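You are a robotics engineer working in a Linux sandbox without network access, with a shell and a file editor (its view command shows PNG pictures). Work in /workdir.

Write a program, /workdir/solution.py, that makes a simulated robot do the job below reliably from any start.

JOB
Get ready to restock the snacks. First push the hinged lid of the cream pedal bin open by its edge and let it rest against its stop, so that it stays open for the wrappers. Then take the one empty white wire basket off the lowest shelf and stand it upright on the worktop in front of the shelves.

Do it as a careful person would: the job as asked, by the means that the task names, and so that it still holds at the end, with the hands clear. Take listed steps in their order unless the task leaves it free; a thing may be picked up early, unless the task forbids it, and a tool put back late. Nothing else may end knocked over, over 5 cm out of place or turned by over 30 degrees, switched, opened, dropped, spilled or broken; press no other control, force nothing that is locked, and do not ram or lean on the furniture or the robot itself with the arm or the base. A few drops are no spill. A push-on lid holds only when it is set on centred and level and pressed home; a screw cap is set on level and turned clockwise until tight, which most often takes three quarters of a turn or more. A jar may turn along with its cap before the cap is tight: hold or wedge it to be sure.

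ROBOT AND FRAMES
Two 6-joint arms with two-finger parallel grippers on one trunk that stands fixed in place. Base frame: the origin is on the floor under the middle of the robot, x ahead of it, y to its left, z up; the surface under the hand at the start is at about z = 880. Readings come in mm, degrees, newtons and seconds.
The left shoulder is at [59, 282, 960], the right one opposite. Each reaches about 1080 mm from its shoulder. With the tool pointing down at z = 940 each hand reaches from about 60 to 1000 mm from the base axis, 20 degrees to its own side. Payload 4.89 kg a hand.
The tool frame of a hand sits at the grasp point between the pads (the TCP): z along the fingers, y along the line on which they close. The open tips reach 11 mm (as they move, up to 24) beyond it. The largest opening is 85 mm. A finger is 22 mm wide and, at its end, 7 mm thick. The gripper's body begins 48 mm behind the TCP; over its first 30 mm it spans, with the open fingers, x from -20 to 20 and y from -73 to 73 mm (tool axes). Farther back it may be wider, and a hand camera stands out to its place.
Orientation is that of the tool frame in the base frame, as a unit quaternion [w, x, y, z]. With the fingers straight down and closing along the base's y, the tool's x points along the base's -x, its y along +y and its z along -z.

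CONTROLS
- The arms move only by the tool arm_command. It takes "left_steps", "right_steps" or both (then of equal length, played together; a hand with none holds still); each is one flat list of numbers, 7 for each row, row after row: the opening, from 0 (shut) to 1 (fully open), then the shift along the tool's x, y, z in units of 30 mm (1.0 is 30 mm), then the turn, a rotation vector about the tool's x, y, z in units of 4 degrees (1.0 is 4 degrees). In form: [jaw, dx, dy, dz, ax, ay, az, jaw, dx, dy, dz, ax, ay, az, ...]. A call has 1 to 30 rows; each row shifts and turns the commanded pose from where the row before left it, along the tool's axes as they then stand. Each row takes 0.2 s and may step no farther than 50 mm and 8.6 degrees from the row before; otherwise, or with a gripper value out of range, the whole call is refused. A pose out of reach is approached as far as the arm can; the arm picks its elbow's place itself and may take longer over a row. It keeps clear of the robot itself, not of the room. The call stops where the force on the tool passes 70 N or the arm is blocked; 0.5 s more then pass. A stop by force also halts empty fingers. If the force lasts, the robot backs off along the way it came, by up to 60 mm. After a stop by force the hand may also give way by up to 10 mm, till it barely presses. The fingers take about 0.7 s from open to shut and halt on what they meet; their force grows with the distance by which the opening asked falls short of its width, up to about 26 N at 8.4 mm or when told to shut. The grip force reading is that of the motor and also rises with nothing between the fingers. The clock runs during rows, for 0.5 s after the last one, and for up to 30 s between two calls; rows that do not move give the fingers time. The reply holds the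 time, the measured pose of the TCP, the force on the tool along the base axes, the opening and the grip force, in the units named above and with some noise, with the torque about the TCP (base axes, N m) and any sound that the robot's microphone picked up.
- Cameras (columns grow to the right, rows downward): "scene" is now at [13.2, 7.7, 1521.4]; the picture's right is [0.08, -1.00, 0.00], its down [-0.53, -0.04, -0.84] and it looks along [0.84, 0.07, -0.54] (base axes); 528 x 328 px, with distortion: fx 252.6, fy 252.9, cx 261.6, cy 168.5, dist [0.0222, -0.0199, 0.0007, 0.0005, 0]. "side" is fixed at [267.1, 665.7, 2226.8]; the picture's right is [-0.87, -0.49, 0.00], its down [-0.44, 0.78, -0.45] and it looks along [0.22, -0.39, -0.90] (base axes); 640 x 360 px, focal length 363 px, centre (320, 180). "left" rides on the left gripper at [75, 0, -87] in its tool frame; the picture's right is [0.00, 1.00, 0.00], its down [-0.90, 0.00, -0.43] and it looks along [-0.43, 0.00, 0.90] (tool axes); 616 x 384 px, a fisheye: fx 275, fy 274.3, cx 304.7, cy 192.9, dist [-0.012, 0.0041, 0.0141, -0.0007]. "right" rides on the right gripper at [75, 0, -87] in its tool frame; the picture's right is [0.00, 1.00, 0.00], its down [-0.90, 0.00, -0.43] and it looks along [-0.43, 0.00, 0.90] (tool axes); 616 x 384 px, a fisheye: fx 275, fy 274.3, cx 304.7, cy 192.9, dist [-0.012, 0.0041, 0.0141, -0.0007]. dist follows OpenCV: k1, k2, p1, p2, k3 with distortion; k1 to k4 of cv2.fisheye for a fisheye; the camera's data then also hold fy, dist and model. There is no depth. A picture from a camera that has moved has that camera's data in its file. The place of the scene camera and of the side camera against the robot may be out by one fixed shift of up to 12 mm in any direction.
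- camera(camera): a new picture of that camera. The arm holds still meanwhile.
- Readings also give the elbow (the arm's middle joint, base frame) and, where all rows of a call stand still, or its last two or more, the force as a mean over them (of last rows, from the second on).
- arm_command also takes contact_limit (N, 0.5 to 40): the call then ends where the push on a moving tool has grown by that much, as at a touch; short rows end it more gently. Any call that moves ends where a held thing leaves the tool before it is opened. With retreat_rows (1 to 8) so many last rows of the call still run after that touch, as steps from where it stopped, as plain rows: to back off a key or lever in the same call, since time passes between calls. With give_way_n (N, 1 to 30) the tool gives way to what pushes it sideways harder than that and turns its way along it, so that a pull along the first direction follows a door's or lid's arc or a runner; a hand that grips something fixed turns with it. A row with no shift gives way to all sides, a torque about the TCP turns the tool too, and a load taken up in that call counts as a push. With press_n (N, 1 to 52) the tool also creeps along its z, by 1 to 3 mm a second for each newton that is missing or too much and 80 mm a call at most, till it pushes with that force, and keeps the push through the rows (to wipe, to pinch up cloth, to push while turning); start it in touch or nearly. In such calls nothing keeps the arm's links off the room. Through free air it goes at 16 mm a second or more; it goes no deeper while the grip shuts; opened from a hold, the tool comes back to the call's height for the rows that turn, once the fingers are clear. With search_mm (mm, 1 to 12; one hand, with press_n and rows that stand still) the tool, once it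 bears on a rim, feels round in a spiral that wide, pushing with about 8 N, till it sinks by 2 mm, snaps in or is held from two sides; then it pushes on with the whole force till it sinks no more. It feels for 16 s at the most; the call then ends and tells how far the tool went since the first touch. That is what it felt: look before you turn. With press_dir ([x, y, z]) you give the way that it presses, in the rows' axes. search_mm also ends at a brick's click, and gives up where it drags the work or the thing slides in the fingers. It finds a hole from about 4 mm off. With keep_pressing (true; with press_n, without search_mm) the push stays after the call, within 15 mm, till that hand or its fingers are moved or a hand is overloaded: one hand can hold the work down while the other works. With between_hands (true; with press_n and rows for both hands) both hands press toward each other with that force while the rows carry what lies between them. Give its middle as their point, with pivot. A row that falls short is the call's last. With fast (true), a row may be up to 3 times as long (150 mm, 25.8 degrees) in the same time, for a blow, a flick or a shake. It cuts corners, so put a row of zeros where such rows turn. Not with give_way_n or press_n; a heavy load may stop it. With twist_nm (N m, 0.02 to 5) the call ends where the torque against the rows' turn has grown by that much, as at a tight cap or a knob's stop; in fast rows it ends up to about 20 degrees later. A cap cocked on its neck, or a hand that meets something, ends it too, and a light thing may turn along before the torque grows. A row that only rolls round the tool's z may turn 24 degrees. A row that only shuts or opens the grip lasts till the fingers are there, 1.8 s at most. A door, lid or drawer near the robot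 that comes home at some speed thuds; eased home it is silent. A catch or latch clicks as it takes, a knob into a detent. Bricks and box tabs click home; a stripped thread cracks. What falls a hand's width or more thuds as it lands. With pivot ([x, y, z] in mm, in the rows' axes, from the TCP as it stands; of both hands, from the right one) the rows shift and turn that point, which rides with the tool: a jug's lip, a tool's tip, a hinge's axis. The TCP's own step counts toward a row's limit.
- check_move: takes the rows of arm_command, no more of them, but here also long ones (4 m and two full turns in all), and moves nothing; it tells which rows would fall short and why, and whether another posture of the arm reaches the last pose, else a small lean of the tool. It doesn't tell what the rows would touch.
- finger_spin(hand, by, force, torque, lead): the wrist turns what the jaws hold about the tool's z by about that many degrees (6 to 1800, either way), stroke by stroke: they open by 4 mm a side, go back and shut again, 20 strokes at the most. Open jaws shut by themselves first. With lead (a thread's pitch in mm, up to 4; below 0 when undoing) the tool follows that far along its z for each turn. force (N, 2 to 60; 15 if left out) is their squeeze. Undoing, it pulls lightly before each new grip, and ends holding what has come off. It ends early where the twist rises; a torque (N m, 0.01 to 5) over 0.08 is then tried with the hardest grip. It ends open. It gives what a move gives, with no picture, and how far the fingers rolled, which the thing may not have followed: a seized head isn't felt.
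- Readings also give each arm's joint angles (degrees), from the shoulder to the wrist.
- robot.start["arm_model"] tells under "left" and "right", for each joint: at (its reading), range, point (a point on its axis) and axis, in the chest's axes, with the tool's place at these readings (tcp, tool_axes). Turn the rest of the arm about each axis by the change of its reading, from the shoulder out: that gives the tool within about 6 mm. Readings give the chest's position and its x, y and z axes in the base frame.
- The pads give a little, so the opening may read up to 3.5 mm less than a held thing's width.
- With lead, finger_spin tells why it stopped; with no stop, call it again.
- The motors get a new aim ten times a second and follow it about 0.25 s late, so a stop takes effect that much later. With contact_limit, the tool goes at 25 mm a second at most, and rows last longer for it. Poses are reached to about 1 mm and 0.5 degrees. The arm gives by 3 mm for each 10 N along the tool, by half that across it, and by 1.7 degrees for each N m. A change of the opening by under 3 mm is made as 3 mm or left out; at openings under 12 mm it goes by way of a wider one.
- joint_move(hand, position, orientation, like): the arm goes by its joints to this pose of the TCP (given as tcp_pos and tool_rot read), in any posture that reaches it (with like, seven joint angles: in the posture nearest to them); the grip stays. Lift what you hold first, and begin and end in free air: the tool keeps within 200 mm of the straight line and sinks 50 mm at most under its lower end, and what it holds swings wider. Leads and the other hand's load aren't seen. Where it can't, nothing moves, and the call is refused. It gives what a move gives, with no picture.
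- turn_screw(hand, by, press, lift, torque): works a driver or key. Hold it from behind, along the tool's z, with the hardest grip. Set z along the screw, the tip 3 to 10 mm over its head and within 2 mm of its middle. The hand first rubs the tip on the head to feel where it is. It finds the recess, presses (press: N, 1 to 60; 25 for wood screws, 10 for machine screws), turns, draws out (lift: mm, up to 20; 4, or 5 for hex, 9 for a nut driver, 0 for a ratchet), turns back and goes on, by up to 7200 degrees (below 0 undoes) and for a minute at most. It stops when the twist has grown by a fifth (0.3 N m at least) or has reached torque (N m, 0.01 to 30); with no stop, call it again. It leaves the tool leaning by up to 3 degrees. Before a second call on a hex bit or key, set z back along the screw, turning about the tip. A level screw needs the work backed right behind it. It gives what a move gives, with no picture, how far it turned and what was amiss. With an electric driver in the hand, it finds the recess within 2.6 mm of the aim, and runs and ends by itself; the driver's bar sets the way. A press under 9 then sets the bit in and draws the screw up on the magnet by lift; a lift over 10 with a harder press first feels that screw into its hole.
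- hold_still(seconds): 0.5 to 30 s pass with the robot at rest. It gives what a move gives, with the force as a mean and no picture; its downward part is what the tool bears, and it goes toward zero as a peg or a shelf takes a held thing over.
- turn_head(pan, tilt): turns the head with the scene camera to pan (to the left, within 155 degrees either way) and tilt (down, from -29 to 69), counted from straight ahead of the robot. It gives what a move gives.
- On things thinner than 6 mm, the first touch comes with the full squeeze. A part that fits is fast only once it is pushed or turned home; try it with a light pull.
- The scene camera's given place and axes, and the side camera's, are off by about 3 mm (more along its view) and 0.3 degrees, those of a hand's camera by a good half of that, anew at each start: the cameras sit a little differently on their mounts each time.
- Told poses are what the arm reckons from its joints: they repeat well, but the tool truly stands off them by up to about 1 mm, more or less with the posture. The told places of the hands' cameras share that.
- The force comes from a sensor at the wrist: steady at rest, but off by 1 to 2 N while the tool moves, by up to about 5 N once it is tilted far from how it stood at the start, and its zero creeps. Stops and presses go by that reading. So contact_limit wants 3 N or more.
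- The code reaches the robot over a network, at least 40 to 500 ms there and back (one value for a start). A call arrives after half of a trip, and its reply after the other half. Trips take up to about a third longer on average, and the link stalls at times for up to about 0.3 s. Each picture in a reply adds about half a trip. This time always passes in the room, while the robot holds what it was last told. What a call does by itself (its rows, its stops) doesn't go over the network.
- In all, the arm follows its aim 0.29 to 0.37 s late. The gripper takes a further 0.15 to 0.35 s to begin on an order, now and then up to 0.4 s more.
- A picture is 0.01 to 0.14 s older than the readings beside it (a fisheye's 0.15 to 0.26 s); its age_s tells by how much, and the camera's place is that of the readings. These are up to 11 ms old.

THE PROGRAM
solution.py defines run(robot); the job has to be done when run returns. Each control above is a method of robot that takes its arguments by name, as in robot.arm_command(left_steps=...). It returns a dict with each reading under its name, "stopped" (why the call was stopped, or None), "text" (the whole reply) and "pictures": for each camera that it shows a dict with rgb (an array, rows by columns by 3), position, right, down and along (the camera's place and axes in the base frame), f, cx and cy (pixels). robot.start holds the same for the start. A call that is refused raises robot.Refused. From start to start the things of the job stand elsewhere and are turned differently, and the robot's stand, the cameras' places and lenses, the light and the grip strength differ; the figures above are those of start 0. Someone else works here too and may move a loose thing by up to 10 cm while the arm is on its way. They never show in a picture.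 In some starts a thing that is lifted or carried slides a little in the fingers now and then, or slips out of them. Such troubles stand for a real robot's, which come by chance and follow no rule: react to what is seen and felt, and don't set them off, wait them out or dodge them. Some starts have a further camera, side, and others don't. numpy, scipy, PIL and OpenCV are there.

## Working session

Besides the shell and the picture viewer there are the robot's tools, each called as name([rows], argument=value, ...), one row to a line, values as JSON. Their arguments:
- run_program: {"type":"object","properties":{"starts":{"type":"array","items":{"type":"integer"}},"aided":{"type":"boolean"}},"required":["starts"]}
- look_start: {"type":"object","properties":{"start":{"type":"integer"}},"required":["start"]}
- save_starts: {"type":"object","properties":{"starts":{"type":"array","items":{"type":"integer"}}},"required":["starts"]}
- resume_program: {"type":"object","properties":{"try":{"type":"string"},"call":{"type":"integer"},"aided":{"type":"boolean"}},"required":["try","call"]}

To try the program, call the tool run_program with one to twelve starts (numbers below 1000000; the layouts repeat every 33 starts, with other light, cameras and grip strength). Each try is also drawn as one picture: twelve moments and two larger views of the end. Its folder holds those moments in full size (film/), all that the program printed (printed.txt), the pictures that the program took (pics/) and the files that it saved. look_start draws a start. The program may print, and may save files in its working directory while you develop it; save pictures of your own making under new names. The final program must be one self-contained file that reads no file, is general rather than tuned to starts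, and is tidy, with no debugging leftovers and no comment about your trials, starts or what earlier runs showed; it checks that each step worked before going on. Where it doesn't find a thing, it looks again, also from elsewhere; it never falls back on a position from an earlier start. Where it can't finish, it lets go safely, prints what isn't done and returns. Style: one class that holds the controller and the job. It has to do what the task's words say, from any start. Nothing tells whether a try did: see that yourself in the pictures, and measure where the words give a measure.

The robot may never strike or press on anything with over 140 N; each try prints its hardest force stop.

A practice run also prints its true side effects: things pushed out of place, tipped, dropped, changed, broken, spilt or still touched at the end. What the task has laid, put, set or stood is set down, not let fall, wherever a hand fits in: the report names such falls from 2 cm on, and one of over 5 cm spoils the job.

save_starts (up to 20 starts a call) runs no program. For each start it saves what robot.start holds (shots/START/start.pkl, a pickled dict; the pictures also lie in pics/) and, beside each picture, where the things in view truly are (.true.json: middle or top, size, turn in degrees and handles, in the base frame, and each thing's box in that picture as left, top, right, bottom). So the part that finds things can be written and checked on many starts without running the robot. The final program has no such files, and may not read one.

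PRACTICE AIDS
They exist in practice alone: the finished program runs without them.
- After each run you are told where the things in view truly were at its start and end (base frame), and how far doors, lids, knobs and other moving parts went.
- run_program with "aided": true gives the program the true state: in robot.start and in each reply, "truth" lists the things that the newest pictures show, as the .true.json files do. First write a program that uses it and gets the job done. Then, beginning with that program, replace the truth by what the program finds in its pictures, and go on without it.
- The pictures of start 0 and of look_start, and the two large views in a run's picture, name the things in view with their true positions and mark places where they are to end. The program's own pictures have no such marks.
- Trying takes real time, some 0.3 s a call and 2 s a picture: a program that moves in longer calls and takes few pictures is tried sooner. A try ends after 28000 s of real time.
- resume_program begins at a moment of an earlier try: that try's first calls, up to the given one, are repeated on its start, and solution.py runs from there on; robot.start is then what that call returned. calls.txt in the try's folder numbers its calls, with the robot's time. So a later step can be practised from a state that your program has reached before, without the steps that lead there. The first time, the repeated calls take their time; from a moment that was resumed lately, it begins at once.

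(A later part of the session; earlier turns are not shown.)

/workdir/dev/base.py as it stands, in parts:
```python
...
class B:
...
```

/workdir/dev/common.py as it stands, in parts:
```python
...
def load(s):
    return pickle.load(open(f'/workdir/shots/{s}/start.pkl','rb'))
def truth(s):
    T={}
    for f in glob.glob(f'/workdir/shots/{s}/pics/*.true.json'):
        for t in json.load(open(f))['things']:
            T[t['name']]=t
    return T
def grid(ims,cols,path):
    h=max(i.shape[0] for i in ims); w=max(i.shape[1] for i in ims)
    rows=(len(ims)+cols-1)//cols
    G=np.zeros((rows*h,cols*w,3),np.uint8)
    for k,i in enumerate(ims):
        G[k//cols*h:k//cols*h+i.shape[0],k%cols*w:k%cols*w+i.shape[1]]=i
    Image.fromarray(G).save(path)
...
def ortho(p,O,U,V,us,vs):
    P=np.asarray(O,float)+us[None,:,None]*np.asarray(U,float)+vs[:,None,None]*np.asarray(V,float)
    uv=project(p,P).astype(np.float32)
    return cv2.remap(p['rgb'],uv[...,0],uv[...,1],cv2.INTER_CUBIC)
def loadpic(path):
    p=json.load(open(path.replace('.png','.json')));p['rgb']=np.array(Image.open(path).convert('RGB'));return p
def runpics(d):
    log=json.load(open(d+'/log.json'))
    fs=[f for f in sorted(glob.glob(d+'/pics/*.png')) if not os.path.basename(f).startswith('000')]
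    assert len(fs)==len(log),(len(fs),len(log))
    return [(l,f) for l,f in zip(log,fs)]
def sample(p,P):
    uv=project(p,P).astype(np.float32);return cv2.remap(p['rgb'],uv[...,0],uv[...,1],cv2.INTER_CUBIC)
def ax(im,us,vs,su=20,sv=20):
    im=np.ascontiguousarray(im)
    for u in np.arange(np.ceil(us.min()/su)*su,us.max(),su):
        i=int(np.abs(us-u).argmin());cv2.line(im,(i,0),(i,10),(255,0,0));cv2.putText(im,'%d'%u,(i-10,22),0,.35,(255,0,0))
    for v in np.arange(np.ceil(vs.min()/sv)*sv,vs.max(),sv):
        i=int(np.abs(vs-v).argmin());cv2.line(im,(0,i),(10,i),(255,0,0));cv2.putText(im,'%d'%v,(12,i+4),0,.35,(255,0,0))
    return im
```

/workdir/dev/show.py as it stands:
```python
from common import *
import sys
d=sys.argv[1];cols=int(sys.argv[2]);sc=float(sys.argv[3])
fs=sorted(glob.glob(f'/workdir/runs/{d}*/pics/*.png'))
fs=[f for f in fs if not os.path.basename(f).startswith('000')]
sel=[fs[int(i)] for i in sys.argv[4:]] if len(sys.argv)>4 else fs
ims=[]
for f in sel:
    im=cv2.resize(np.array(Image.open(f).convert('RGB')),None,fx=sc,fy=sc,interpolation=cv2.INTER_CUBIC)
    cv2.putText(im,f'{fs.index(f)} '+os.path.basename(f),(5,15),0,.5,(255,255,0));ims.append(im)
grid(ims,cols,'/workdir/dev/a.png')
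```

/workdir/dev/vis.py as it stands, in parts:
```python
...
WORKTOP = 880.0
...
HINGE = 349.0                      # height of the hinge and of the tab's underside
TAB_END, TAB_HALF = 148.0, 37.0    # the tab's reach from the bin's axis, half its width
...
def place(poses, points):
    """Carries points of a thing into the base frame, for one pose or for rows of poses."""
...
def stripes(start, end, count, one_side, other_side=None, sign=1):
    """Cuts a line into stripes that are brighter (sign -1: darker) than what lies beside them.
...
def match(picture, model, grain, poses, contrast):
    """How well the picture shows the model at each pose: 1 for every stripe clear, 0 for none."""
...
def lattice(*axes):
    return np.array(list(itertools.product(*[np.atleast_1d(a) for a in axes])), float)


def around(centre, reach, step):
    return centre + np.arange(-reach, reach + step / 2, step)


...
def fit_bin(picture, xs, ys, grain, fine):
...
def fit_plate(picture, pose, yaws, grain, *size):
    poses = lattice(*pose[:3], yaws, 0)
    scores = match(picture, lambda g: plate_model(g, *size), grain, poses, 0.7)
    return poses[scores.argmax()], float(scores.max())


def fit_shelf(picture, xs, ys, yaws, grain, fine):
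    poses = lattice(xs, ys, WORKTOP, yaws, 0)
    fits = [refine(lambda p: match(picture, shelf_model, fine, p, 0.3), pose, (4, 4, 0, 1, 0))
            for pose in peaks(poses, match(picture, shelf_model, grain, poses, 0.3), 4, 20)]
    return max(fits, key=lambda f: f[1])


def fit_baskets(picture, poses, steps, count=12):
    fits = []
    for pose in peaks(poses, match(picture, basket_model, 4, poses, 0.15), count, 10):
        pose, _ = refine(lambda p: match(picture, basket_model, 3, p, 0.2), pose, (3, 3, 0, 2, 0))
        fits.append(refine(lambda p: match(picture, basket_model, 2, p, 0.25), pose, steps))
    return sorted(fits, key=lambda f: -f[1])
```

View /workdir/start0/pics/000_scene.png

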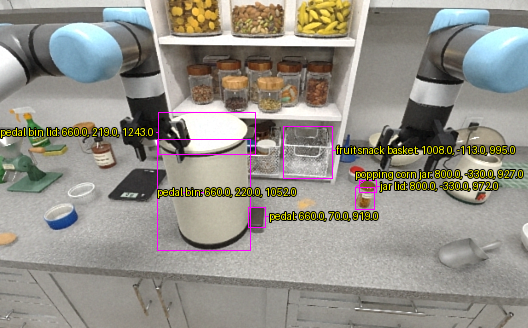

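```bash
cd /workdir/dev; python show.py 007_start12 3 1 1 2 8 10 11 12 14 18 22 23 9 24; ls ../runs/007_start12; python -c "
from common import *
for k,t in truth(0).items(): print(k,{a:b for a,b in t.items() if a not in('name',)})"
```

```text
calls.txt
film
film.png
log.json
pics
printed.txt
solution.py
pedal bin lid {'centre': [660.0, 219.0, 1243.0], 'handles': [[660.0, 83.0, 1231.0]], 'moves': 'turns', 'axis': [-1.0, 0.0, 0.0], 'pivot': [660.0, 345.0, 1229.0], 'now': -0.0, 'shut_open': [0.0, 94.0], 'box': [95, 279, 383, 437]}
fruit snack basket {'centre': [1008.0, -113.0, 995.0], 'size': [188.0, 190.0, 150.0], 'yaw': -93.0, 'tilt': 0, 'foot_top_z': [920.0, 1070.0], 'handles': [[916.0, -108.0, 1068.0], [1100.0, -118.0, 1068.0]]}
pedal bin {'centre': [660.0, 220.0, 1052.0], 'size': [250.0, 250.0, 345.0], 'yaw': 0.0, 'tilt': 0, 'foot_top_z': [880.0, 1225.0], 'box': [106, 135, 400, 365]}
jar lid {'centre': [800.0, -330.0, 972.0], 'size': [55.0, 54.0, 13.0], 'yaw': -80.0, 'tilt': 0, 'foot_top_z': [965.0, 978.0], 'box': [48, 255, 68, 278]}
pedal {'centre': [660.0, 70.0, 919.0], 'handles': [[660.0, 67.0, 924.0]], 'moves': 'turns', 'axis': [1.0, 0.0, 0.0], 'pivot': [660.0, 315.0, 916.0], 'now': -0.0, 'shut_open': [0.0, 6.0], 'box': [169, 186, 191, 209]}
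popping corn jar {'centre': [800.0, -330.0, 927.0], 'size': [54.0, 54.0, 95.0], 'yaw': -80.0, 'tilt': 0, 'foot_top_z': [880.0, 975.0], 'box': [51, 235, 87, 275]}
```

View /workdir/dev/a.png

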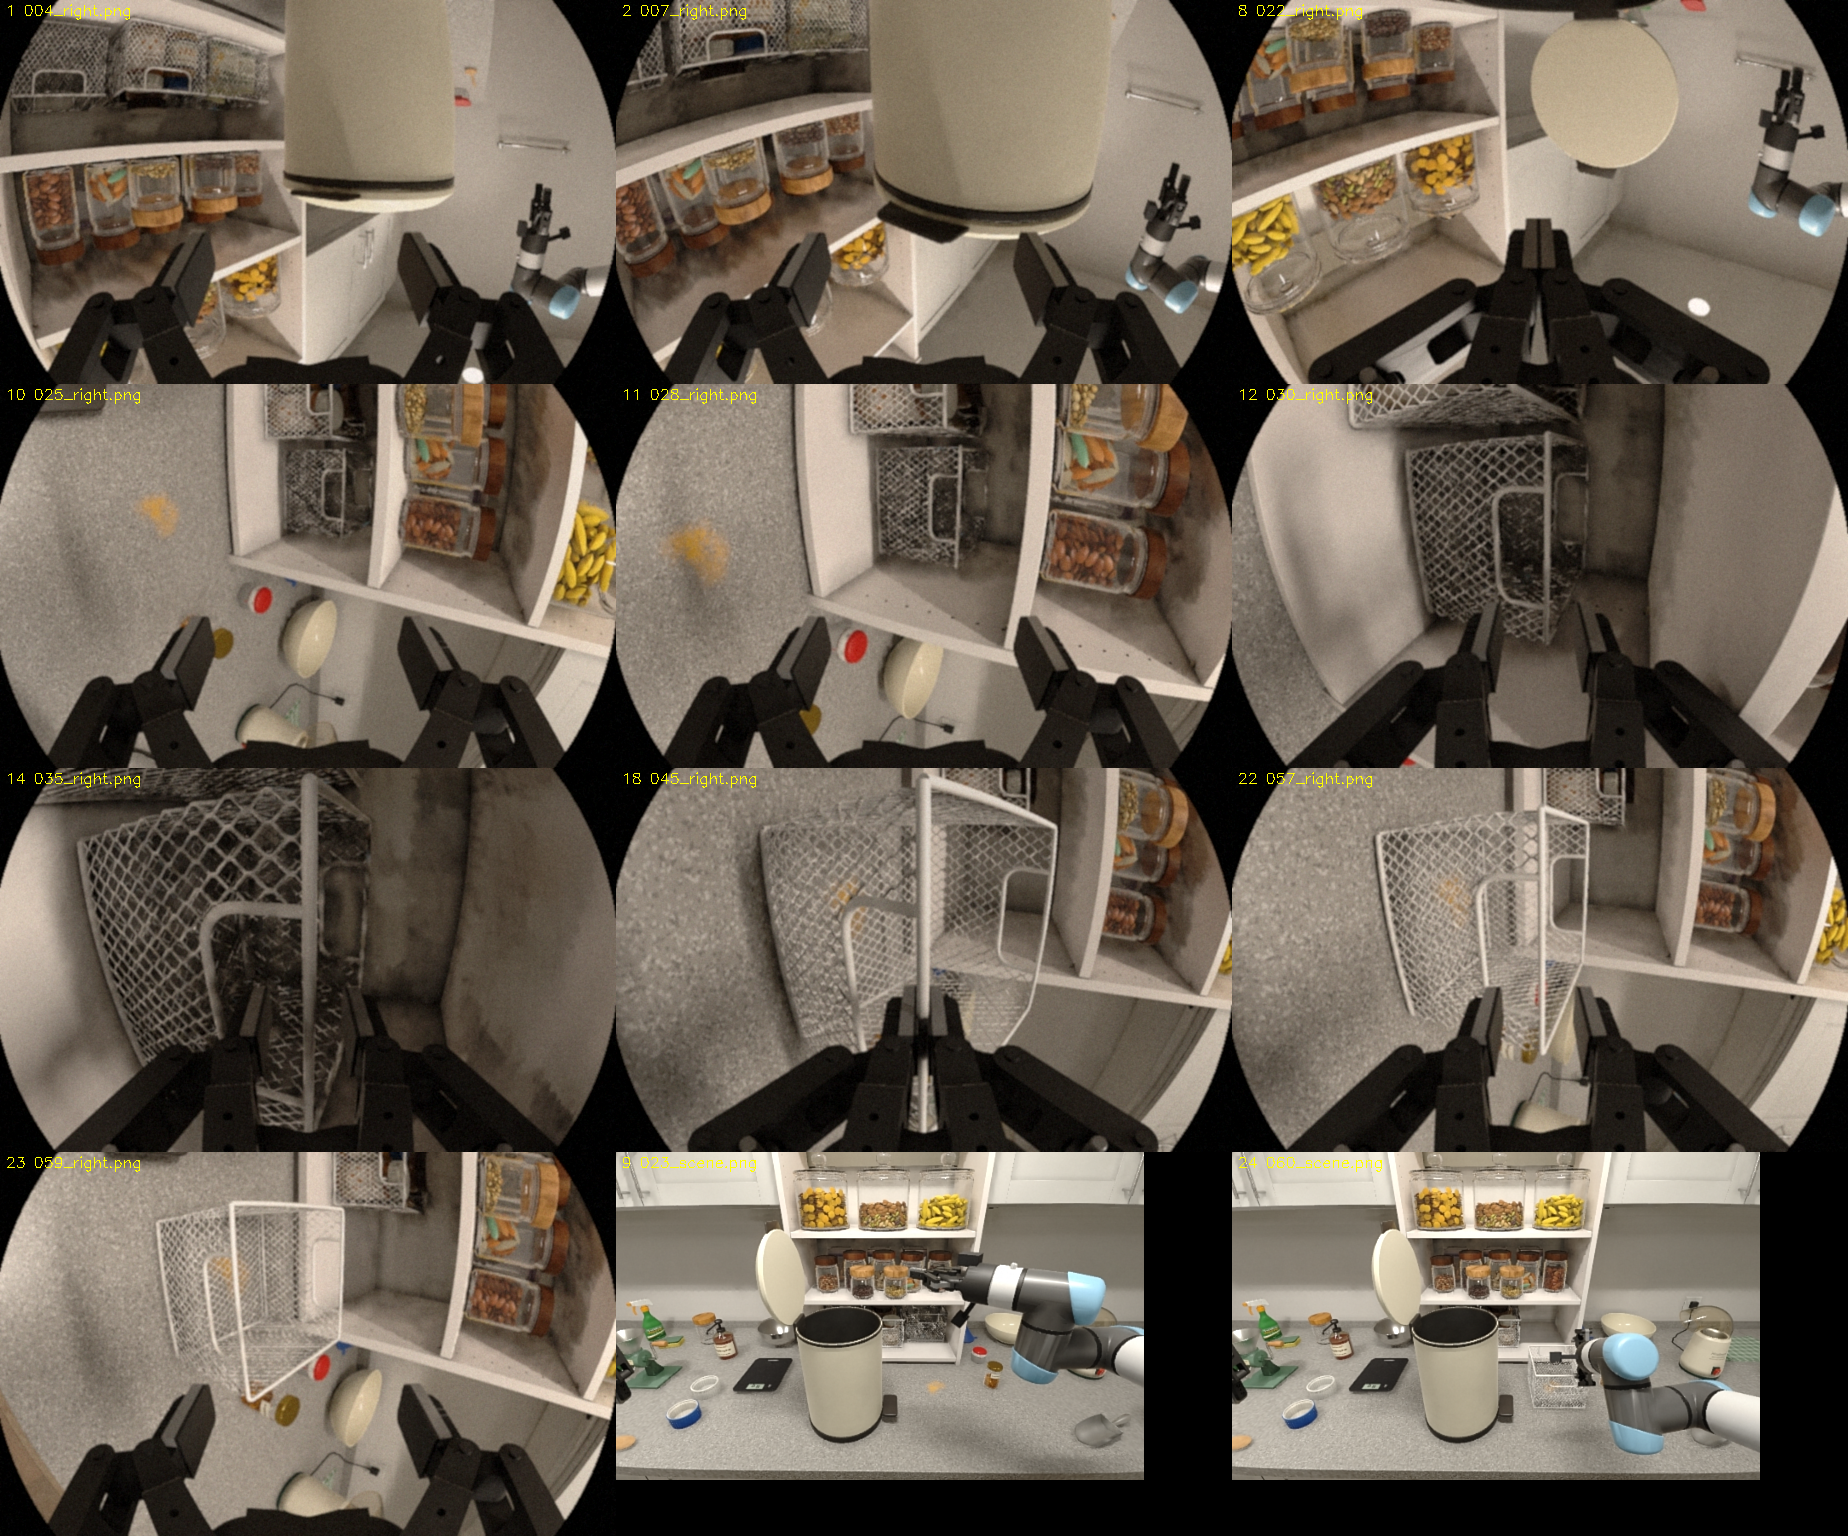

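```bash
cd /workdir/dev; cat > t9.py <<'E'
from common import *
import time
from vis import *
np.set_printoptions(precision=1,suppress=True,linewidth=200)
for s in (12,23,16):
    L=runpics(f'../runs/007_start{s}')
    c=np.array(L[0][0]['T']['pedal bin']['centre'])
    print('start',s,c)
    for i in (1,2):
        l,f=L[i];p=loadpic(f);t=time.time()
        b,sb=fit_bin(p,around(c[0]+10,130,6),around(c[1]-7,130,6),4,2)
        b[2]=WORKTOP
        y,sy=fit_plate(p,b,np.arange(-130,-50,.5),3,130,TAB_END,TAB_HALF,HINGE)
        print(' ',l['tag'],b[:2]-c[:2],round(sb,2),y[3],round(sy,2),round(time.time()-t,1))
    for i in (10,11):
        l,f=L[i];p=loadpic(f);t=time.time()
        sh,ss=fit_shelf(p,around(c[0]+280,40,8),around(c[1]-110,40,8),(-6,-3,0,3,6),5,3)
        print(' ',l['tag'],sh[:2]-c[:2],sh[3],round(ss,2),round(time.time()-t,1))
    for i in (10,11,12,13,14):
        l,f=L[i];p=loadpic(f);t=time.time()
        K=l['T']['fruit snack basket'];h=np.array(min(K['handles']))
        poses=lattice(np.arange(c[0]+200,c[0]+460,6),np.arange(c[1]-120-250,c[1]-120+250,8),1067,(-8,0,8),0)
        F=fit_baskets(p,poses,(2,2,1,1,0))
        print(' ',l['tag'],h,K['yaw'],len(poses),round(time.time()-t,1))
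        for q,sc in F[:5]: print('      ',q[:3]-h,q[3],round(sc,2))
E
python t9.py
```

```text
start 12 [ 660.  120. 1052.]
  bin_far [0. 2.] 0.42 -93.5 0.27 0.2
  bin_near [-1.  4.] 0.4 -91.5 0.76 0.2
  shelf_far [ 267. -120.] -0.25 0.31 0.2
  shelf_near [ 268. -120.] 0.0 0.2 0.2
  shelf_far [1070. -214. 1068.] -90.0 8316 1.3
       [ 3.  -0.2 -0.2] -1.0 0.41
       [-62.2 207.2   0.8] -0.5 0.28
       [ 9.2 20.8 -3.2] 2.5 0.27
       [ 17.  -17.2  -5.5] 0.0 0.23
       [ 1.8 39.2  0.2] 0.25 0.23
  shelf_near [1070. -214. 1068.] -90.0 8316 1.3
       [20.  -0.8 -5. ] 0.5 0.53
       [15.5 -2.2 -2.8] -0.75 0.51
       [21.8 26.2 -5.8] -1.5 0.44
       [21.8 26.5 -5.8] -1.5 0.44
       [ 19.5 -17.2  -4.8] -0.25 0.4
  pre [1070. -214. 1068.] -90.0 8316 1.0
       [ 8.8  0.  -1.8] 0.0 0.61
       [ 7.  20.8 -0.5] 0.5 0.48
       [  8.2 -16.5  -1.2] -0.25 0.46
       [  9.2 -34.2  -2. ] -0.5 0.43
       [10.2 41.  -3. ] 0.5 0.39
  pre2 [1070. -214. 1068.] -90.0 8316 1.0
       [ 6.8  0.5 -1.2] 0.5 0.6
       [ 6.8  0.5 -1.2] 0.5 0.6
       [ 8.8 -6.8 -2.8] 0.0 0.56
       [ 9.2 18.2 -3. ] 0.0 0.47
       [  9.  -31.2  -3. ] 0.5 0.38
  in [1070. -214. 1068.] -90.0 8316 1.1
       [-2.5  3.5  2.5] -0.75 0.51
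       [  4.  -10.   -0.2] 1.25 0.37
       [ 5.  21.2 -2. ] 0.25 0.32
       [ 4.5 42.5 -0.5] -0.5 0.28
       [  6.5 -31.8  -2. ] 1.75 0.26
start 23 [ 710.  270. 1052.]
  bin_far [3. 6.] 0.43 -93.5 0.26 0.2
  bin_near [1. 5.] 0.41 -91.5 0.72 0.2
  shelf_far [ 268. -118.] -1.25 0.36 0.2
  shelf_near [ 271. -118.] -1.75 0.21 0.1
  shelf_far [ 955.  -59. 1063.] -93.0 8316 1.2
       [-3.8  2.8  3.8] -3.0 0.34
       [ -8.5 102.2   7.5] 0.0 0.28
       [179.5  -6.5   6.5] -4.25 0.27
       [ -4.2 201.2   4.8] 0.75 0.21
       [-21.   58.5  13.8] -1.25 0.21
  shelf_near [ 955.  -59. 1063.] -93.0 8316 1.3
       [-0.8  3.   3. ] -3.0 0.42
       [187.8  -7.    5.2] -5.75 0.33
       [-21.8  57.5  13.8] -1.25 0.27
       [199.2 -21.5   1. ] -4.25 0.24
       [-24.   34.2  14.5] -2.75 0.24
  pre [ 955.  -59. 1063.] -93.0 8316 1.2
       [-1.2  3.2  3.5] -2.75 0.51
       [-1.2  3.   3.5] -2.75 0.51
       [-1.2  3.   3.5] -2.75 0.51
       [190.2  -6.5   5.5] -9.75 0.4
       [190.2  -6.5   5.5] -9.75 0.4
  pre2 [ 955.  -59. 1063.] -93.0 8316 1.1
       [-1.8  2.8  3.5] -2.25 0.4
       [-1.8  2.8  3.5] -2.25 0.4
       [190.8  -6.5   5.5] -10.5 0.38
       [199.2 -12.5   4.5] -3.25 0.36
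       [-16.8  16.    7.5] 0.0 0.32
  in [ 955.  -59. 1063.] -93.0 8316 1.1
       [192.   -7.5   5.5] -10.0 0.43
       [201.2 -17.    4. ] -1.25 0.37
       [200.8  -8.    4.2] -4.0 0.34
       [-2.   3.5  3.8] -2.75 0.34
       [199.  -32.2   4.2] -3.0 0.29
start 16 [ 660.  120. 1052.]
  bin_far [6. 7.] 0.43 -94.0 0.21 0.2
  bin_near [1. 5.] 0.39 -92.0 0.64 0.2
  shelf_far [ 267. -119.] -0.25 0.35 0.2
  shelf_near [ 267. -124.] 0.5 0.2 0.2
  shelf_far [1047. -206. 1068.] 96.0 8316 1.2
       [ 2.5  2.5 -1. ] 6.0 0.31
       [ 24.8  13.8 -11.5] 5.25 0.23
       [-75.5  86.8  -6.8] 2.5 0.21
       [-78.2 230.5  -4.2] -6.0 0.19
       [-91.2 228.8  -1. ] -0.5 0.19
  shelf_near [1047. -206. 1068.] 96.0 8316 1.2
       [ 2.   1.8 -0.2] 7.0 0.43
       [20.2 21.8 -7.5] 6.25 0.39
       [17.  43.2 -7. ] 5.5 0.39
       [17.  43.2 -7. ] 5.5 0.39
       [ 20.5 -25.8  -6. ] 2.25 0.29
  pre [1047. -206. 1068.] 96.0 8316 1.1
       [0.  1.  0.5] 6.5 0.52
       [ 8.2  8.8 -2.5] 4.5 0.44
       [ 7.8 19.8 -3. ] 5.0 0.43
       [ 5.5 43.2 -2.5] 4.75 0.41
       [ 12.8 -40.   -3. ] 4.5 0.31
  pre2 [1047. -206. 1068.] 96.0 8316 1.1
       [ 9.5  1.5 -2. ] 5.5 0.54
       [ 6.  43.  -1.5] 4.0 0.43
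       [ 9.2 19.5 -3.2] 4.75 0.4
       [ 11.8 -20.8  -2.8] 4.25 0.34
       [ 5.8 52.8 -2.2] 4.25 0.32
  in [1047. -206. 1068.] 96.0 8316 1.1
       [2.2 2.  0.2] 2.5 0.45
       [ 3.8 39.5 -2.2] 4.75 0.3
       [ 4.5 30.  -2.8] 5.0 0.3
       [ 5.  -8.2 -0.5] 8.0 0.29
       [ 0.  71.   0.5] 4.25 0.21
```

```bash
cd /workdir/dev; cat > t10.py <<'E'
from common import *
import common
from vis import place
ims=[]
for s in (12,16,23):
    L=runpics(f'../runs/007_start{s}')
    for i in (12,13,22):
        l,f=L[i];p=loadpic(f);K=l['T']['fruit snack basket'];H=np.array(sorted(K['handles']));h=H[0]
        X=(H[1]-H[0]);X=X/np.linalg.norm(X);Y=np.cross([0,0,1],X);Y/=np.linalg.norm(Y);Z=np.cross(X,Y)
        us=np.arange(115,-115,-.4);vs=np.arange(25,-170,-.4)
        im=ax(ortho(p,h,Y,Z,us,vs),us,vs)
        def px(y,z):return int(np.abs(us-y).argmin()),int(np.abs(vs-z).argmin())
        for y,z in ((92,0),(-92,0),(0,0),(50,-20),(-50,-20),(0,-46),(0,-146),(92,-146),(-92,-146),(92,-70),(-92,-70)):
            cv2.circle(im,px(y,z),2,(255,0,0),-1)
        ims.append(im);print(s,i,H,K['tilt'])
grid(ims,3,'a.png')
E
python t10.py
```

```text
12 12 [[1070. -214. 1068.]
 [1254. -214. 1068.]] 0
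12 13 [[1070. -214. 1068.]
 [1254. -214. 1068.]] 0
12 22 [[ 668. -215. 1028.]
 [ 853. -212. 1028.]] 0
16 12 [[1047. -206. 1068.]
 [1231. -188. 1068.]] 0
16 13 [[1047. -206. 1068.]
 [1231. -188. 1068.]] 0
16 22 [[ 669. -206. 1028.]
 [ 854. -195. 1028.]] 0
23 12 [[ 955.  -59. 1063.]
 [1139.  -68. 1068.]] 2
23 13 [[ 955.  -59. 1063.]
 [1139.  -68. 1068.]] 2
23 22 [[ 718.  -59. 1028.]
 [ 903.  -62. 1028.]] 0
```

View /workdir/dev/a.png

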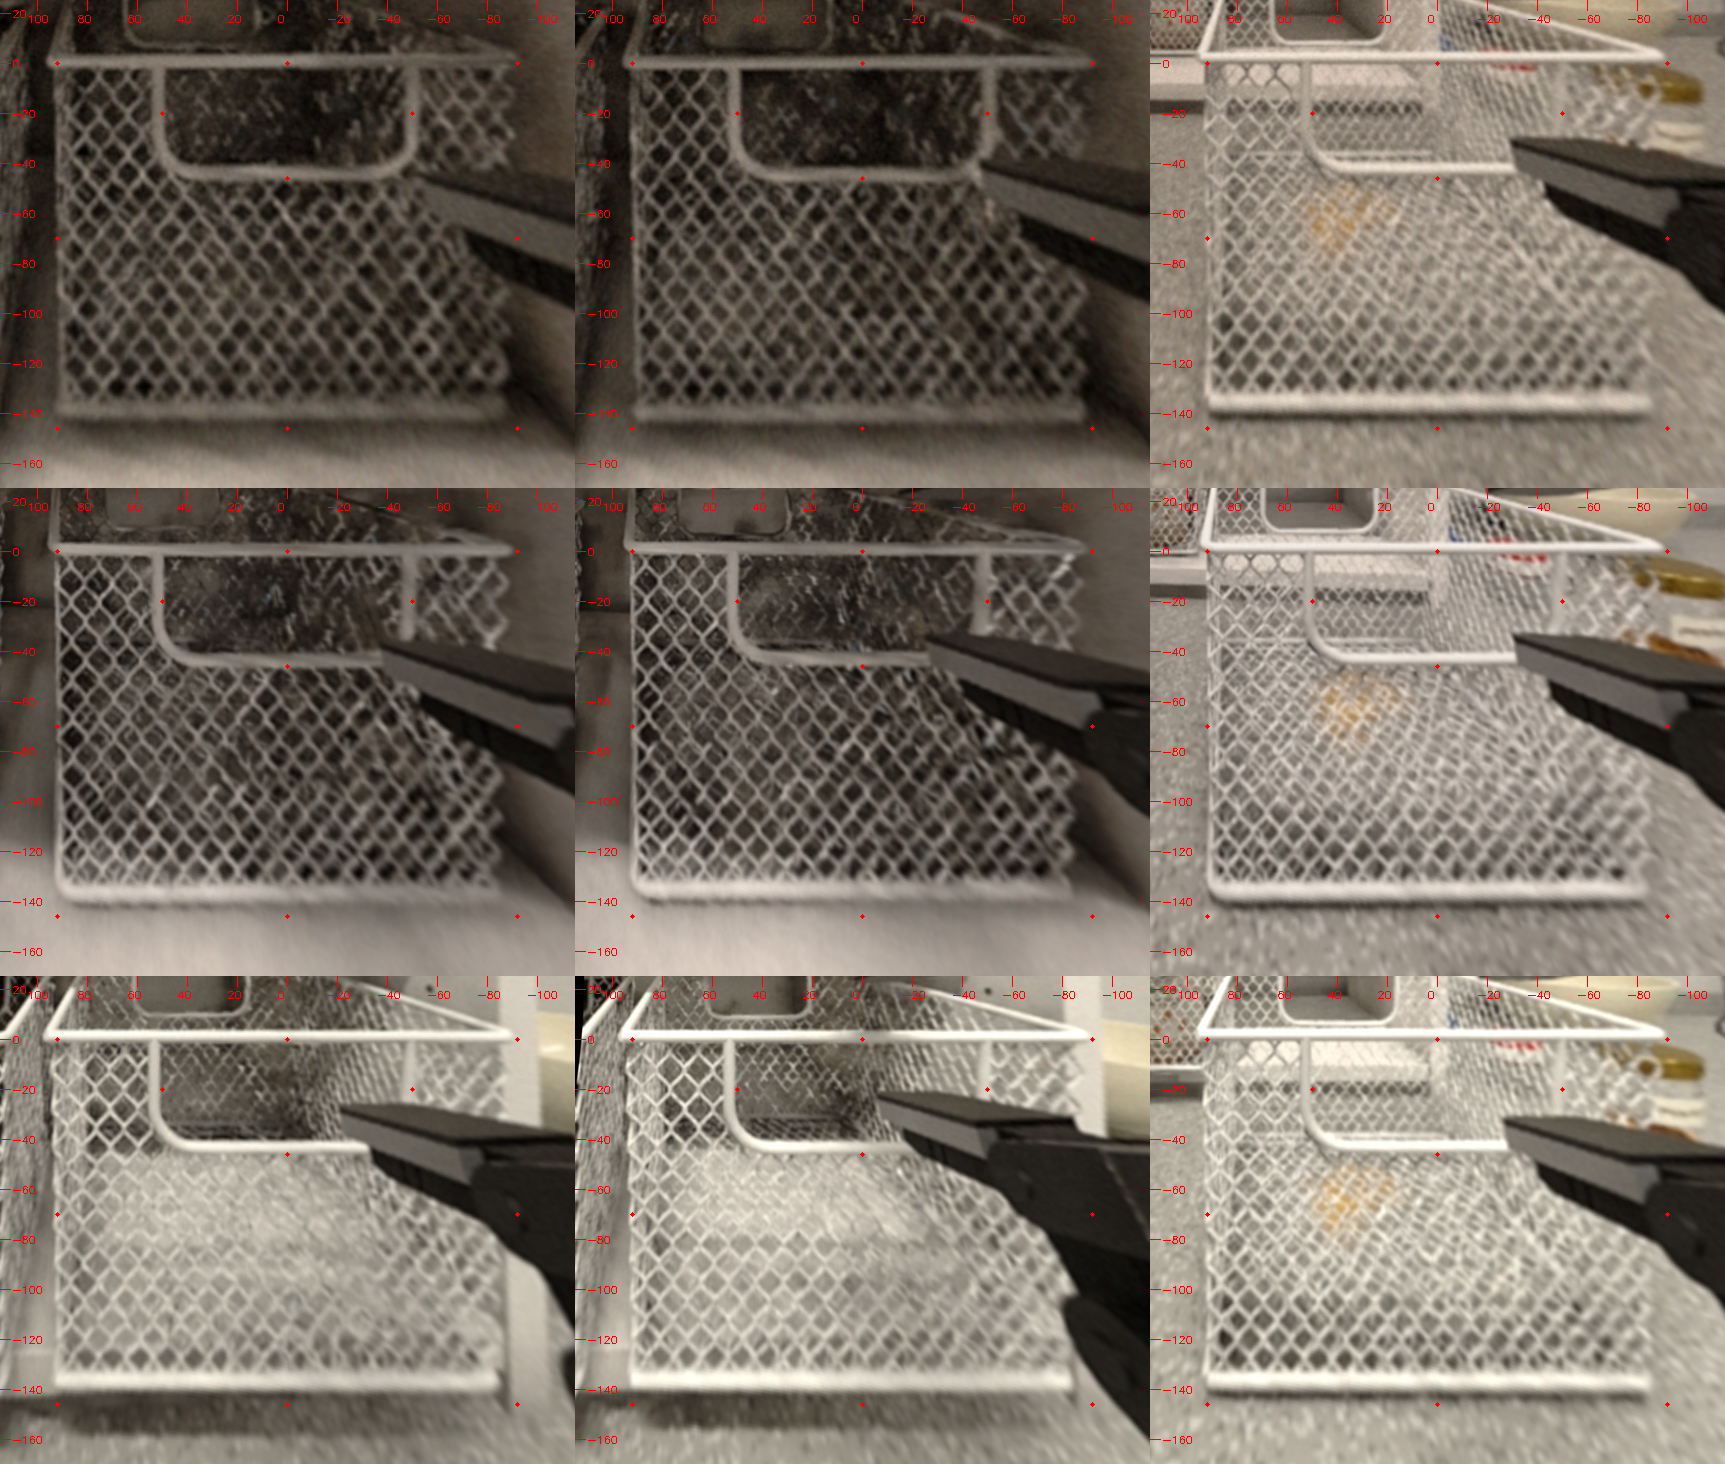

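```bash
cd /workdir/dev; cat > t11.py <<'E'
from common import *
import common,vis
from vis import *
D=[]
for s in (12,16,23):
    L=runpics(f'../runs/007_start{s}')
    for i in (10,11,12,13,14,22,23):
        l,f=L[i];p=loadpic(f);K=l['T']['fruit snack basket'];H=np.array(sorted(K['handles']));h=H[0];X=H[1]-H[0]
        D.append((p,np.array([*h,np.degrees(np.arctan2(X[1],X[0])),np.degrees(np.arcsin(X[2]/np.linalg.norm(X)))])))
up=np.array([0,0,5.]);left=np.array([0,5.,0])
def scan(name,mk,A,B):
    S=np.array([[np.mean([match(p,lambda g:mk(a,b),2,q[None],.25)[0] for p,q in D]) for b in B] for a in A])
    i,j=np.unravel_index(S.argmax(),S.shape);print(name,A[i],B[j],round(S.max(),2));return S
scan('rim x,z',lambda a,b:stripes((a,-85,b),(a,85,b),8,up,-up),np.arange(-6,7,2),np.arange(-4,5,1))
scan('bottom x,z',lambda a,b:stripes((a,-80,b),(a,80,b),8,up,-up),np.arange(0,20,2),np.arange(-152,-138,1))
scan('slot x,z',lambda a,b:stripes((a,-35,b),(a,35,b),8,up,-up),np.arange(-4,12,2),np.arange(-50,-38,1))
scan('slotL x,y',lambda a,b:stripes((a,b,-7),(a,b,-33),8,left,-left),np.arange(-4,12,2),np.arange(46,56,1))
scan('slotR x,y',lambda a,b:stripes((a,b,-7),(a,b,-33),8,left,-left),np.arange(-4,12,2),-np.arange(46,56,1))
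scan('sideL y,z',lambda a,b:stripes((10,a,b),(170,a,b),8,left+up,-left-up),np.arange(86,100,1),np.arange(-3,4,1))
scan('sideR y,z',lambda a,b:stripes((10,a,b),(170,a,b),8,up-left,left-up),-np.arange(86,100,1),np.arange(-3,4,1))
scan('back x,z',lambda a,b:stripes((a,-85,b),(a,85,b),8,up*1.5,-up*1.5),np.arange(174,196,2),np.arange(-3,4,1))
E
python t11.py
```

```text
rim x,z 2 0 0.76
bottom x,z 4 -141 0.45
slot x,z 2 -45 0.63
slotL x,y 2 52 0.64
slotR x,y 0 -49 0.37
sideL y,z 94 3 0.45
sideR y,z -91 1 0.33
back x,z 184 1 0.4
```

```bash
cd /workdir/dev; cat >> t11.py <<'E'
np.set_printoptions(precision=2,suppress=True,linewidth=200)
print(scan('bottom x,z',lambda a,b:stripes((a,-80,b),(a,80,b),8,up,-up),np.arange(0,20,2),np.arange(-152,-136,1)))
E
python t11.py | tail -12
```

```text
back x,z 184 1 0.4
bottom x,z 4 -141 0.45
[[-0.2  -0.21 -0.22 -0.24 -0.26 -0.27 -0.28 -0.29 -0.29 -0.29 -0.27 -0.22 -0.12 -0.01  0.17  0.32]
 [-0.23 -0.25 -0.27 -0.28 -0.29 -0.3  -0.3  -0.29 -0.25 -0.19 -0.1   0.06  0.26  0.41  0.42  0.31]
 [-0.28 -0.29 -0.3  -0.3  -0.28 -0.27 -0.22 -0.14 -0.03  0.16  0.36  0.45  0.39  0.19 -0.05 -0.25]
 [-0.28 -0.27 -0.25 -0.22 -0.16 -0.06  0.08  0.23  0.34  0.34  0.23  0.05 -0.12 -0.24 -0.29 -0.3 ]
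 [-0.18 -0.15 -0.1  -0.01  0.09  0.19  0.25  0.21  0.12 -0.02 -0.14 -0.21 -0.25 -0.27 -0.27 -0.27]
 [-0.14 -0.07  0.05  0.17  0.21  0.13  0.03 -0.08 -0.14 -0.16 -0.2  -0.25 -0.27 -0.27 -0.25 -0.19]
 [ 0.09  0.19  0.17  0.06 -0.07 -0.12 -0.12 -0.13 -0.17 -0.22 -0.26 -0.26 -0.24 -0.16 -0.06 -0.05]
 [ 0.14  0.01 -0.11 -0.16 -0.13 -0.12 -0.14 -0.19 -0.24 -0.24 -0.19 -0.1  -0.02 -0.06 -0.15 -0.2 ]
 [-0.16 -0.2  -0.16 -0.14 -0.14 -0.15 -0.17 -0.19 -0.15 -0.06 -0.03 -0.09 -0.18 -0.21 -0.2  -0.15]
 [-0.2  -0.15 -0.11 -0.09 -0.11 -0.14 -0.13 -0.07 -0.06 -0.12 -0.18 -0.2  -0.18 -0.14 -0.06  0.01]]
```

```bash
cd /workdir/dev; python -c "
from common import *
for s in range(33):
    S=load(s);T=truth(s);k=T.get('fruit snack basket',{})
    print(s,S['left_tcp_pos'],S['right_tcp_pos'],[v for a,v in S.items() if 'head' in a],T['pedal bin']['centre'][:2],k.get('centre'),k.get('yaw'),list(S['pictures']))
print([a for a in S])
"; cat ../runs/007_start23/printed.txt
```

```text
0 [512.5, 281.9, 1229.6] [512.5, -282.1, 1229.5] [[4.5, 32.4]] [660.0, 220.0] [1008.0, -113.0, 995.0] -93.0 ['scene', 'right', 'left', 'side']
1 [383.4, 282.1, 1229.6] [512.8, -282.3, 1230.2] [[0.7, 32.3]] [560.0, 120.0] [902.0, -213.0, 993.0] -93.0 ['scene', 'right', 'left', 'side']
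2 [383.2, 281.4, 1229.5] [513.0, -282.0, 1229.4] [[0.8, 28.1]] [610.0, 170.0] [948.0, -163.0, 993.0] -93.0 ['scene', 'right', 'left', 'side']
3 [512.8, 282.2, 1229.6] [512.9, -282.5, 1229.5] [[4.9, 30.8]] [710.0, 220.0] [1069.0, -113.0, 995.0] -93.0 ['scene', 'right', 'left', 'side']
4 [513.0, 282.1, 1229.2] [512.7, -281.8, 1229.2] [[3.5, 27.0]] [660.0, 170.0] [997.0, -163.0, 993.0] -93.0 ['scene', 'right', 'left', 'side']
5 [512.7, 282.2, 1229.8] [512.3, -281.6, 1229.2] [[9.8, 27.2]] [710.0, 220.0] [1050.0, -114.0, 993.0] -93.0 ['scene', 'right', 'left', 'side']
6 [513.1, 282.0, 1229.4] [512.8, -282.1, 1229.6] [[3.8, 27.3]] [660.0, 270.0] [1010.0, -63.0, 995.0] -93.0 ['scene', 'right', 'left', 'side']
7 [383.5, 282.1, 1229.7] [513.3, -282.0, 1229.1] [[2.1, 28.8]] [560.0, 120.0] [919.0, -213.0, 995.0] -93.0 ['scene', 'right', 'left', 'side']
8 [383.7, 282.2, 1229.4] [513.0, -281.9, 1229.4] [[6.4, 33.1]] [610.0, 220.0] [959.0, -113.0, 995.0] -93.0 ['scene', 'right', 'left', 'side']
9 [512.8, 281.7, 1230.4] [512.7, -282.0, 1229.5] [[5.3, 30.3]] [660.0, 170.0] [1014.0, -163.0, 995.0] -93.0 ['scene', 'right', 'left', 'side']
10 [513.1, 282.5, 1229.1] [513.1, -282.4, 1229.6] [[6.9, 31.2]] [660.0, 220.0] [1008.0, -113.0, 995.0] -93.0 ['scene', 'right', 'left', 'side']
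11 [383.4, 281.8, 1229.7] [512.7, -282.0, 1229.6] [[5.7, 34.6]] [560.0, 220.0] [974.0, -113.0, 995.0] -93.0 ['scene', 'right', 'left', 'side']
12 [512.8, 281.8, 1229.7] [513.1, -281.9, 1229.7] [[0.4, 25.7]] [660.0, 120.0] [1162.0, -214.0, 995.0] -90.0 ['scene', 'right', 'left', 'side']
13 [512.6, 281.9, 1229.6] [513.5, -281.6, 1229.2] [[3.3, 32.6]] [660.0, 170.0] [1084.0, -163.0, 995.0] -93.0 ['scene', 'right', 'left', 'side']
14 [512.8, 282.0, 1229.7] [512.3, -281.7, 1229.2] [[0.9, 25.3]] [710.0, 170.0] [1059.0, -163.0, 995.0] -93.0 ['scene', 'right', 'left', 'side']
15 [512.8, 282.0, 1229.3] [512.8, -281.9, 1229.5] [[-4.1, 30.5]] [660.0, 120.0] [1015.0, -213.0, 995.0] -93.0 ['scene', 'right', 'left', 'side']
16 [512.6, 282.0, 1229.8] [512.8, -282.0, 1230.0] [[0.8, 28.8]] [660.0, 120.0] [1139.0, -197.0, 995.0] 96.0 ['scene', 'right', 'left', 'side']
17 [512.8, 281.2, 1229.4] [512.5, -282.2, 1228.3] [[7.8, 28.9]] [660.0, 170.0] [1073.0, -163.0, 995.0] -93.0 ['scene', 'right', 'left', 'side']
18 [512.4, 281.7, 1229.6] [512.6, -282.0, 1229.5] [[4.6, 32.4]] [660.0, 220.0] [1048.0, -118.0, 995.0] 90.0 ['scene', 'right', 'left', 'side']
19 [383.2, 281.9, 1229.0] [512.2, -281.9, 1229.1] [[7.8, 31.6]] [610.0, 270.0] [954.0, -63.0, 993.0] -92.0 ['scene', 'right', 'left', 'side']
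20 [512.6, 282.1, 1229.2] [513.3, -282.0, 1229.1] [[7.5, 28.5]] [660.0, 270.0] [997.0, -63.0, 993.0] -93.0 ['scene', 'right', 'left', 'side']
21 [512.3, 282.1, 1229.1] [512.7, -281.8, 1230.0] [[-1.7, 29.5]] [660.0, 120.0] [1089.0, -213.0, 995.0] -93.0 ['scene', 'right', 'left', 'side']
22 [383.4, 281.7, 1229.4] [512.4, -281.9, 1229.2] [[7.1, 29.5]] [610.0, 220.0] [1018.0, -119.0, 995.0] -92.0 ['scene', 'right', 'left', 'side']
23 [512.4, 282.3, 1229.7] [512.5, -281.9, 1229.6] [[9.4, 26.9]] [710.0, 270.0] [1049.0, -63.0, 993.0] -93.0 ['scene', 'right', 'left', 'side']
24 [512.6, 282.8, 1229.4] [512.3, -281.8, 1229.5] [[9.8, 32.1]] [660.0, 220.0] [1004.0, -113.0, 993.0] -93.0 ['scene', 'right', 'left', 'side']
25 [513.0, 282.4, 1230.2] [512.7, -281.7, 1229.7] [[-2.8, 32.9]] [610.0, 70.0] [1054.0, -263.0, 995.0] -93.0 ['scene', 'right', 'left', 'side']
26 [383.3, 282.0, 1229.7] [512.2, -281.8, 1229.3] [[5.3, 29.4]] [610.0, 220.0] [996.0, -117.0, 995.0] 90.0 ['scene', 'right', 'left', 'side']
27 [513.1, 281.9, 1229.4] [512.4, -281.8, 1229.3] [[1.3, 29.1]] [660.0, 220.0] [1075.0, -113.0, 995.0] -93.0 ['scene', 'right', 'left', 'side']
28 [383.5, 282.2, 1229.4] [512.7, -281.5, 1229.3] [[8.5, 30.2]] [610.0, 220.0] [963.0, -113.0, 995.0] -93.0 ['scene', 'right', 'left', 'side']
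29 [513.0, 282.1, 1229.8] [512.5, -281.5, 1229.6] [[3.4, 25.6]] [660.0, 170.0] [1010.0, -163.0, 995.0] -93.0 ['scene', 'right', 'left', 'side']
30 [384.4, 282.4, 1229.8] [513.5, -281.9, 1228.7] [[-2.3, 26.6]] [560.0, 120.0] [977.0, -213.0, 995.0] -93.0 ['scene', 'right', 'left', 'side']
31 [512.5, 282.7, 1230.0] [512.1, -281.4, 1228.4] [[8.2, 30.4]] [660.0, 170.0] [1010.0, -163.0, 995.0] -93.0 ['scene', 'right', 'left', 'side']
32 [383.3, 281.5, 1229.2] [512.3, -281.5, 1229.2] [[4.6, 28.7]] [610.0, 170.0] [1027.0, -163.0, 995.0] -93.0 ['scene', 'right', 'left', 'side']
['stopped', 'text', 'time_s', 'left_tcp_pos', 'left_tool_rot', 'left_wrist_force', 'left_torque', 'left_opening', 'left_grip_force', 'left_joint angles', 'left_elbow', 'right_tcp_pos', 'right_tool_rot', 'right_wrist_force', 'right_torque', 'right_opening', 'right_grip_force', 'right_joint angles', 'right_elbow', 'chest position', 'chest axes', 'head pan, tilt', 'pictures', 'arm_model']
  = start bin [710.0, 270.0] 0.0 0 lid -0.0 basket [1049.0, -63.0, 993.0] -93.0 2
  = near bin [710.0, 270.0] 0.0 0 lid -0.0 basket [1049.0, -63.0, 993.0] -93.0 2
under 13.0 [692.6, 111.1, 1200.4] F [3.8, -1.4, 0.2] 0.0 None []
60 17.5 [692.0, 240.4, 1444.1] F [4.2, -2.1, -0.1] 0.0 None []
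  = 60 bin [710.0, 270.0] 0.0 0 lid 59.2 basket [1049.0, -63.0, 993.0] -93.0 2
88 23.3 [602.4, 365.6, 1378.6] F [4.0, -2.2, -0.4] 0.0 None []
  = 88 bin [710.0, 270.0] 0.0 0 lid 88.3 basket [1049.0, -63.0, 993.0] -93.0 2
92 25.5 [602.0, 377.3, 1378.0] F [4.5, -1.9, -0.3] 0.0 None []
  = 92 bin [710.0, 270.0] 0.0 0 lid 94.0 basket [1049.0, -63.0, 993.0] -93.0 2
95 27.5 [602.4, 382.8, 1378.6] F [5.5, -5.3, 2.7] 0.0 None []
  = 95 bin [709.0, 271.0] -1.0 0 lid 94.0 basket [1049.0, -63.0, 993.0] -93.0 2
98 29.8 [602.4, 394.3, 1376.6] F [5.2, -5.4, 2.7] 0.0 None []
  = 98 bin [700.0, 275.0] -5.0 0 lid 94.0 basket [1049.0, -63.0, 993.0] -93.0 2
  = open bin [700.0, 275.0] -5.0 0 lid 94.0 basket [1049.0, -63.0, 993.0] -93.0 2
  = shelf_far bin [700.0, 275.0] -5.0 0 lid 94.0 basket [1049.0, -63.0, 993.0] -93.0 2
  = shelf_near bin [700.0, 275.0] -5.0 0 lid 94.0 basket [1049.0, -63.0, 993.0] -93.0 2
  = pre bin [700.0, 275.0] -5.0 0 lid 94.0 basket [1049.0, -63.0, 993.0] -93.0 2
  = pre2 bin [700.0, 275.0] -5.0 0 lid 94.0 basket [1049.0, -63.0, 993.0] -93.0 2
in 43.2 [954.7, -59.1, 1062.7] F [1.8, 0.2, 0.1] 34.4 None []
  = in bin [700.0, 275.0] -5.0 0 lid 94.0 basket [1049.0, -63.0, 993.0] -93.0 2
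shut 45.8 [954.7, -59.1, 1062.7] F [1.9, 0.1, 0.2] 4.3 None []
  = shut bin [700.0, 275.0] -5.0 0 lid 94.0 basket [1049.0, -63.0, 993.0] -93.0 2
out 48.7 [870.3, -58.3, 1071.2] F [2.4, -0.5, -1.7] 4.3 None []
  = out bin [700.0, 275.0] -5.0 0 lid 94.0 basket [962.0, -61.0, 997.0] -92.0 1
down 52.9 [805.5, -58.9, 1021.0] F [3.3, 0.5, 3.3] 4.3 None []
  = down bin [700.0, 275.0] -5.0 0 lid 94.0 basket [914.0, -63.0, 977.0] -92.0 16
drag 57.1 [670.2, -58.8, 1016.3] F [4.0, -0.5, 1.0] 4.3 None []
  = drag bin [700.0, 275.0] -5.0 0 lid 94.0 basket [783.0, -65.0, 982.0] -93.0 22
lower 59.7 [689.4, -58.1, 1024.3] F [3.0, -0.2, 2.5] 4.3 None []
  = lower bin [700.0, 275.0] -5.0 0 lid 94.0 basket [794.0, -61.0, 971.0] -92.0 12
lower 61.9 [705.1, -59.0, 1027.2] F [3.2, 0.0, 4.0] 4.3 None []
  = lower bin [700.0, 275.0] -5.0 0 lid 94.0 basket [803.0, -61.0, 963.0] -91.0 5
lower 64.2 [718.6, -59.3, 1028.3] F [-0.6, -0.8, 7.4] 4.3 None []
  = lower bin [700.0, 275.0] -5.0 0 lid 94.0 basket [810.0, -61.0, 955.0] -91.0 0
open 67.6 [718.6, -59.3, 1028.3] F [2.1, -0.2, -0.2] 34.1 None []
  = end bin [700.0, 275.0] -5.0 0 lid 94.0 basket [810.0, -61.0, 955.0] -91.0 0
  = end2 bin [700.0, 275.0] -5.0 0 lid 94.0 basket [810.0, -61.0, 955.0] -91.0 0
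```

```bash
cd /workdir/dev; cat > t12.py <<'E'
from common import *
import common,vis
from vis import *
D=[]
for s in (12,16,23):
    L=runpics(f'../runs/007_start{s}')
    for i in (1,2):
        l,f=L[i];p=loadpic(f);c=np.array(l['T']['pedal bin']['centre']);away=c[:2]-p['position'][:2]
        D.append((p,np.array([c[0],c[1],880,np.degrees(np.arctan2(away[1],away[0])),0])))
ims=[]
for p,q in D:
    a=np.radians(np.arange(110,250,.25));z=np.arange(375,315,-.4)
    P=np.stack([125*np.cos(a)+0*z[:,None],125*np.sin(a)+0*z[:,None],z[:,None]+0*a],-1)
    ims.append(ax(sample(p,place(q,P)),np.degrees(a),z,20,10))
for p,q in D:
    us=np.arange(-70,70,.25);vs=np.arange(110,170,.4)
    ims.append(ax(ortho(p,(q[0],q[1],1229),(1,0,0),(0,-1,0),us,vs),us,vs,10,10))
grid(ims,2,'a.png')
E
python t12.py
```

```text
(no output)
```

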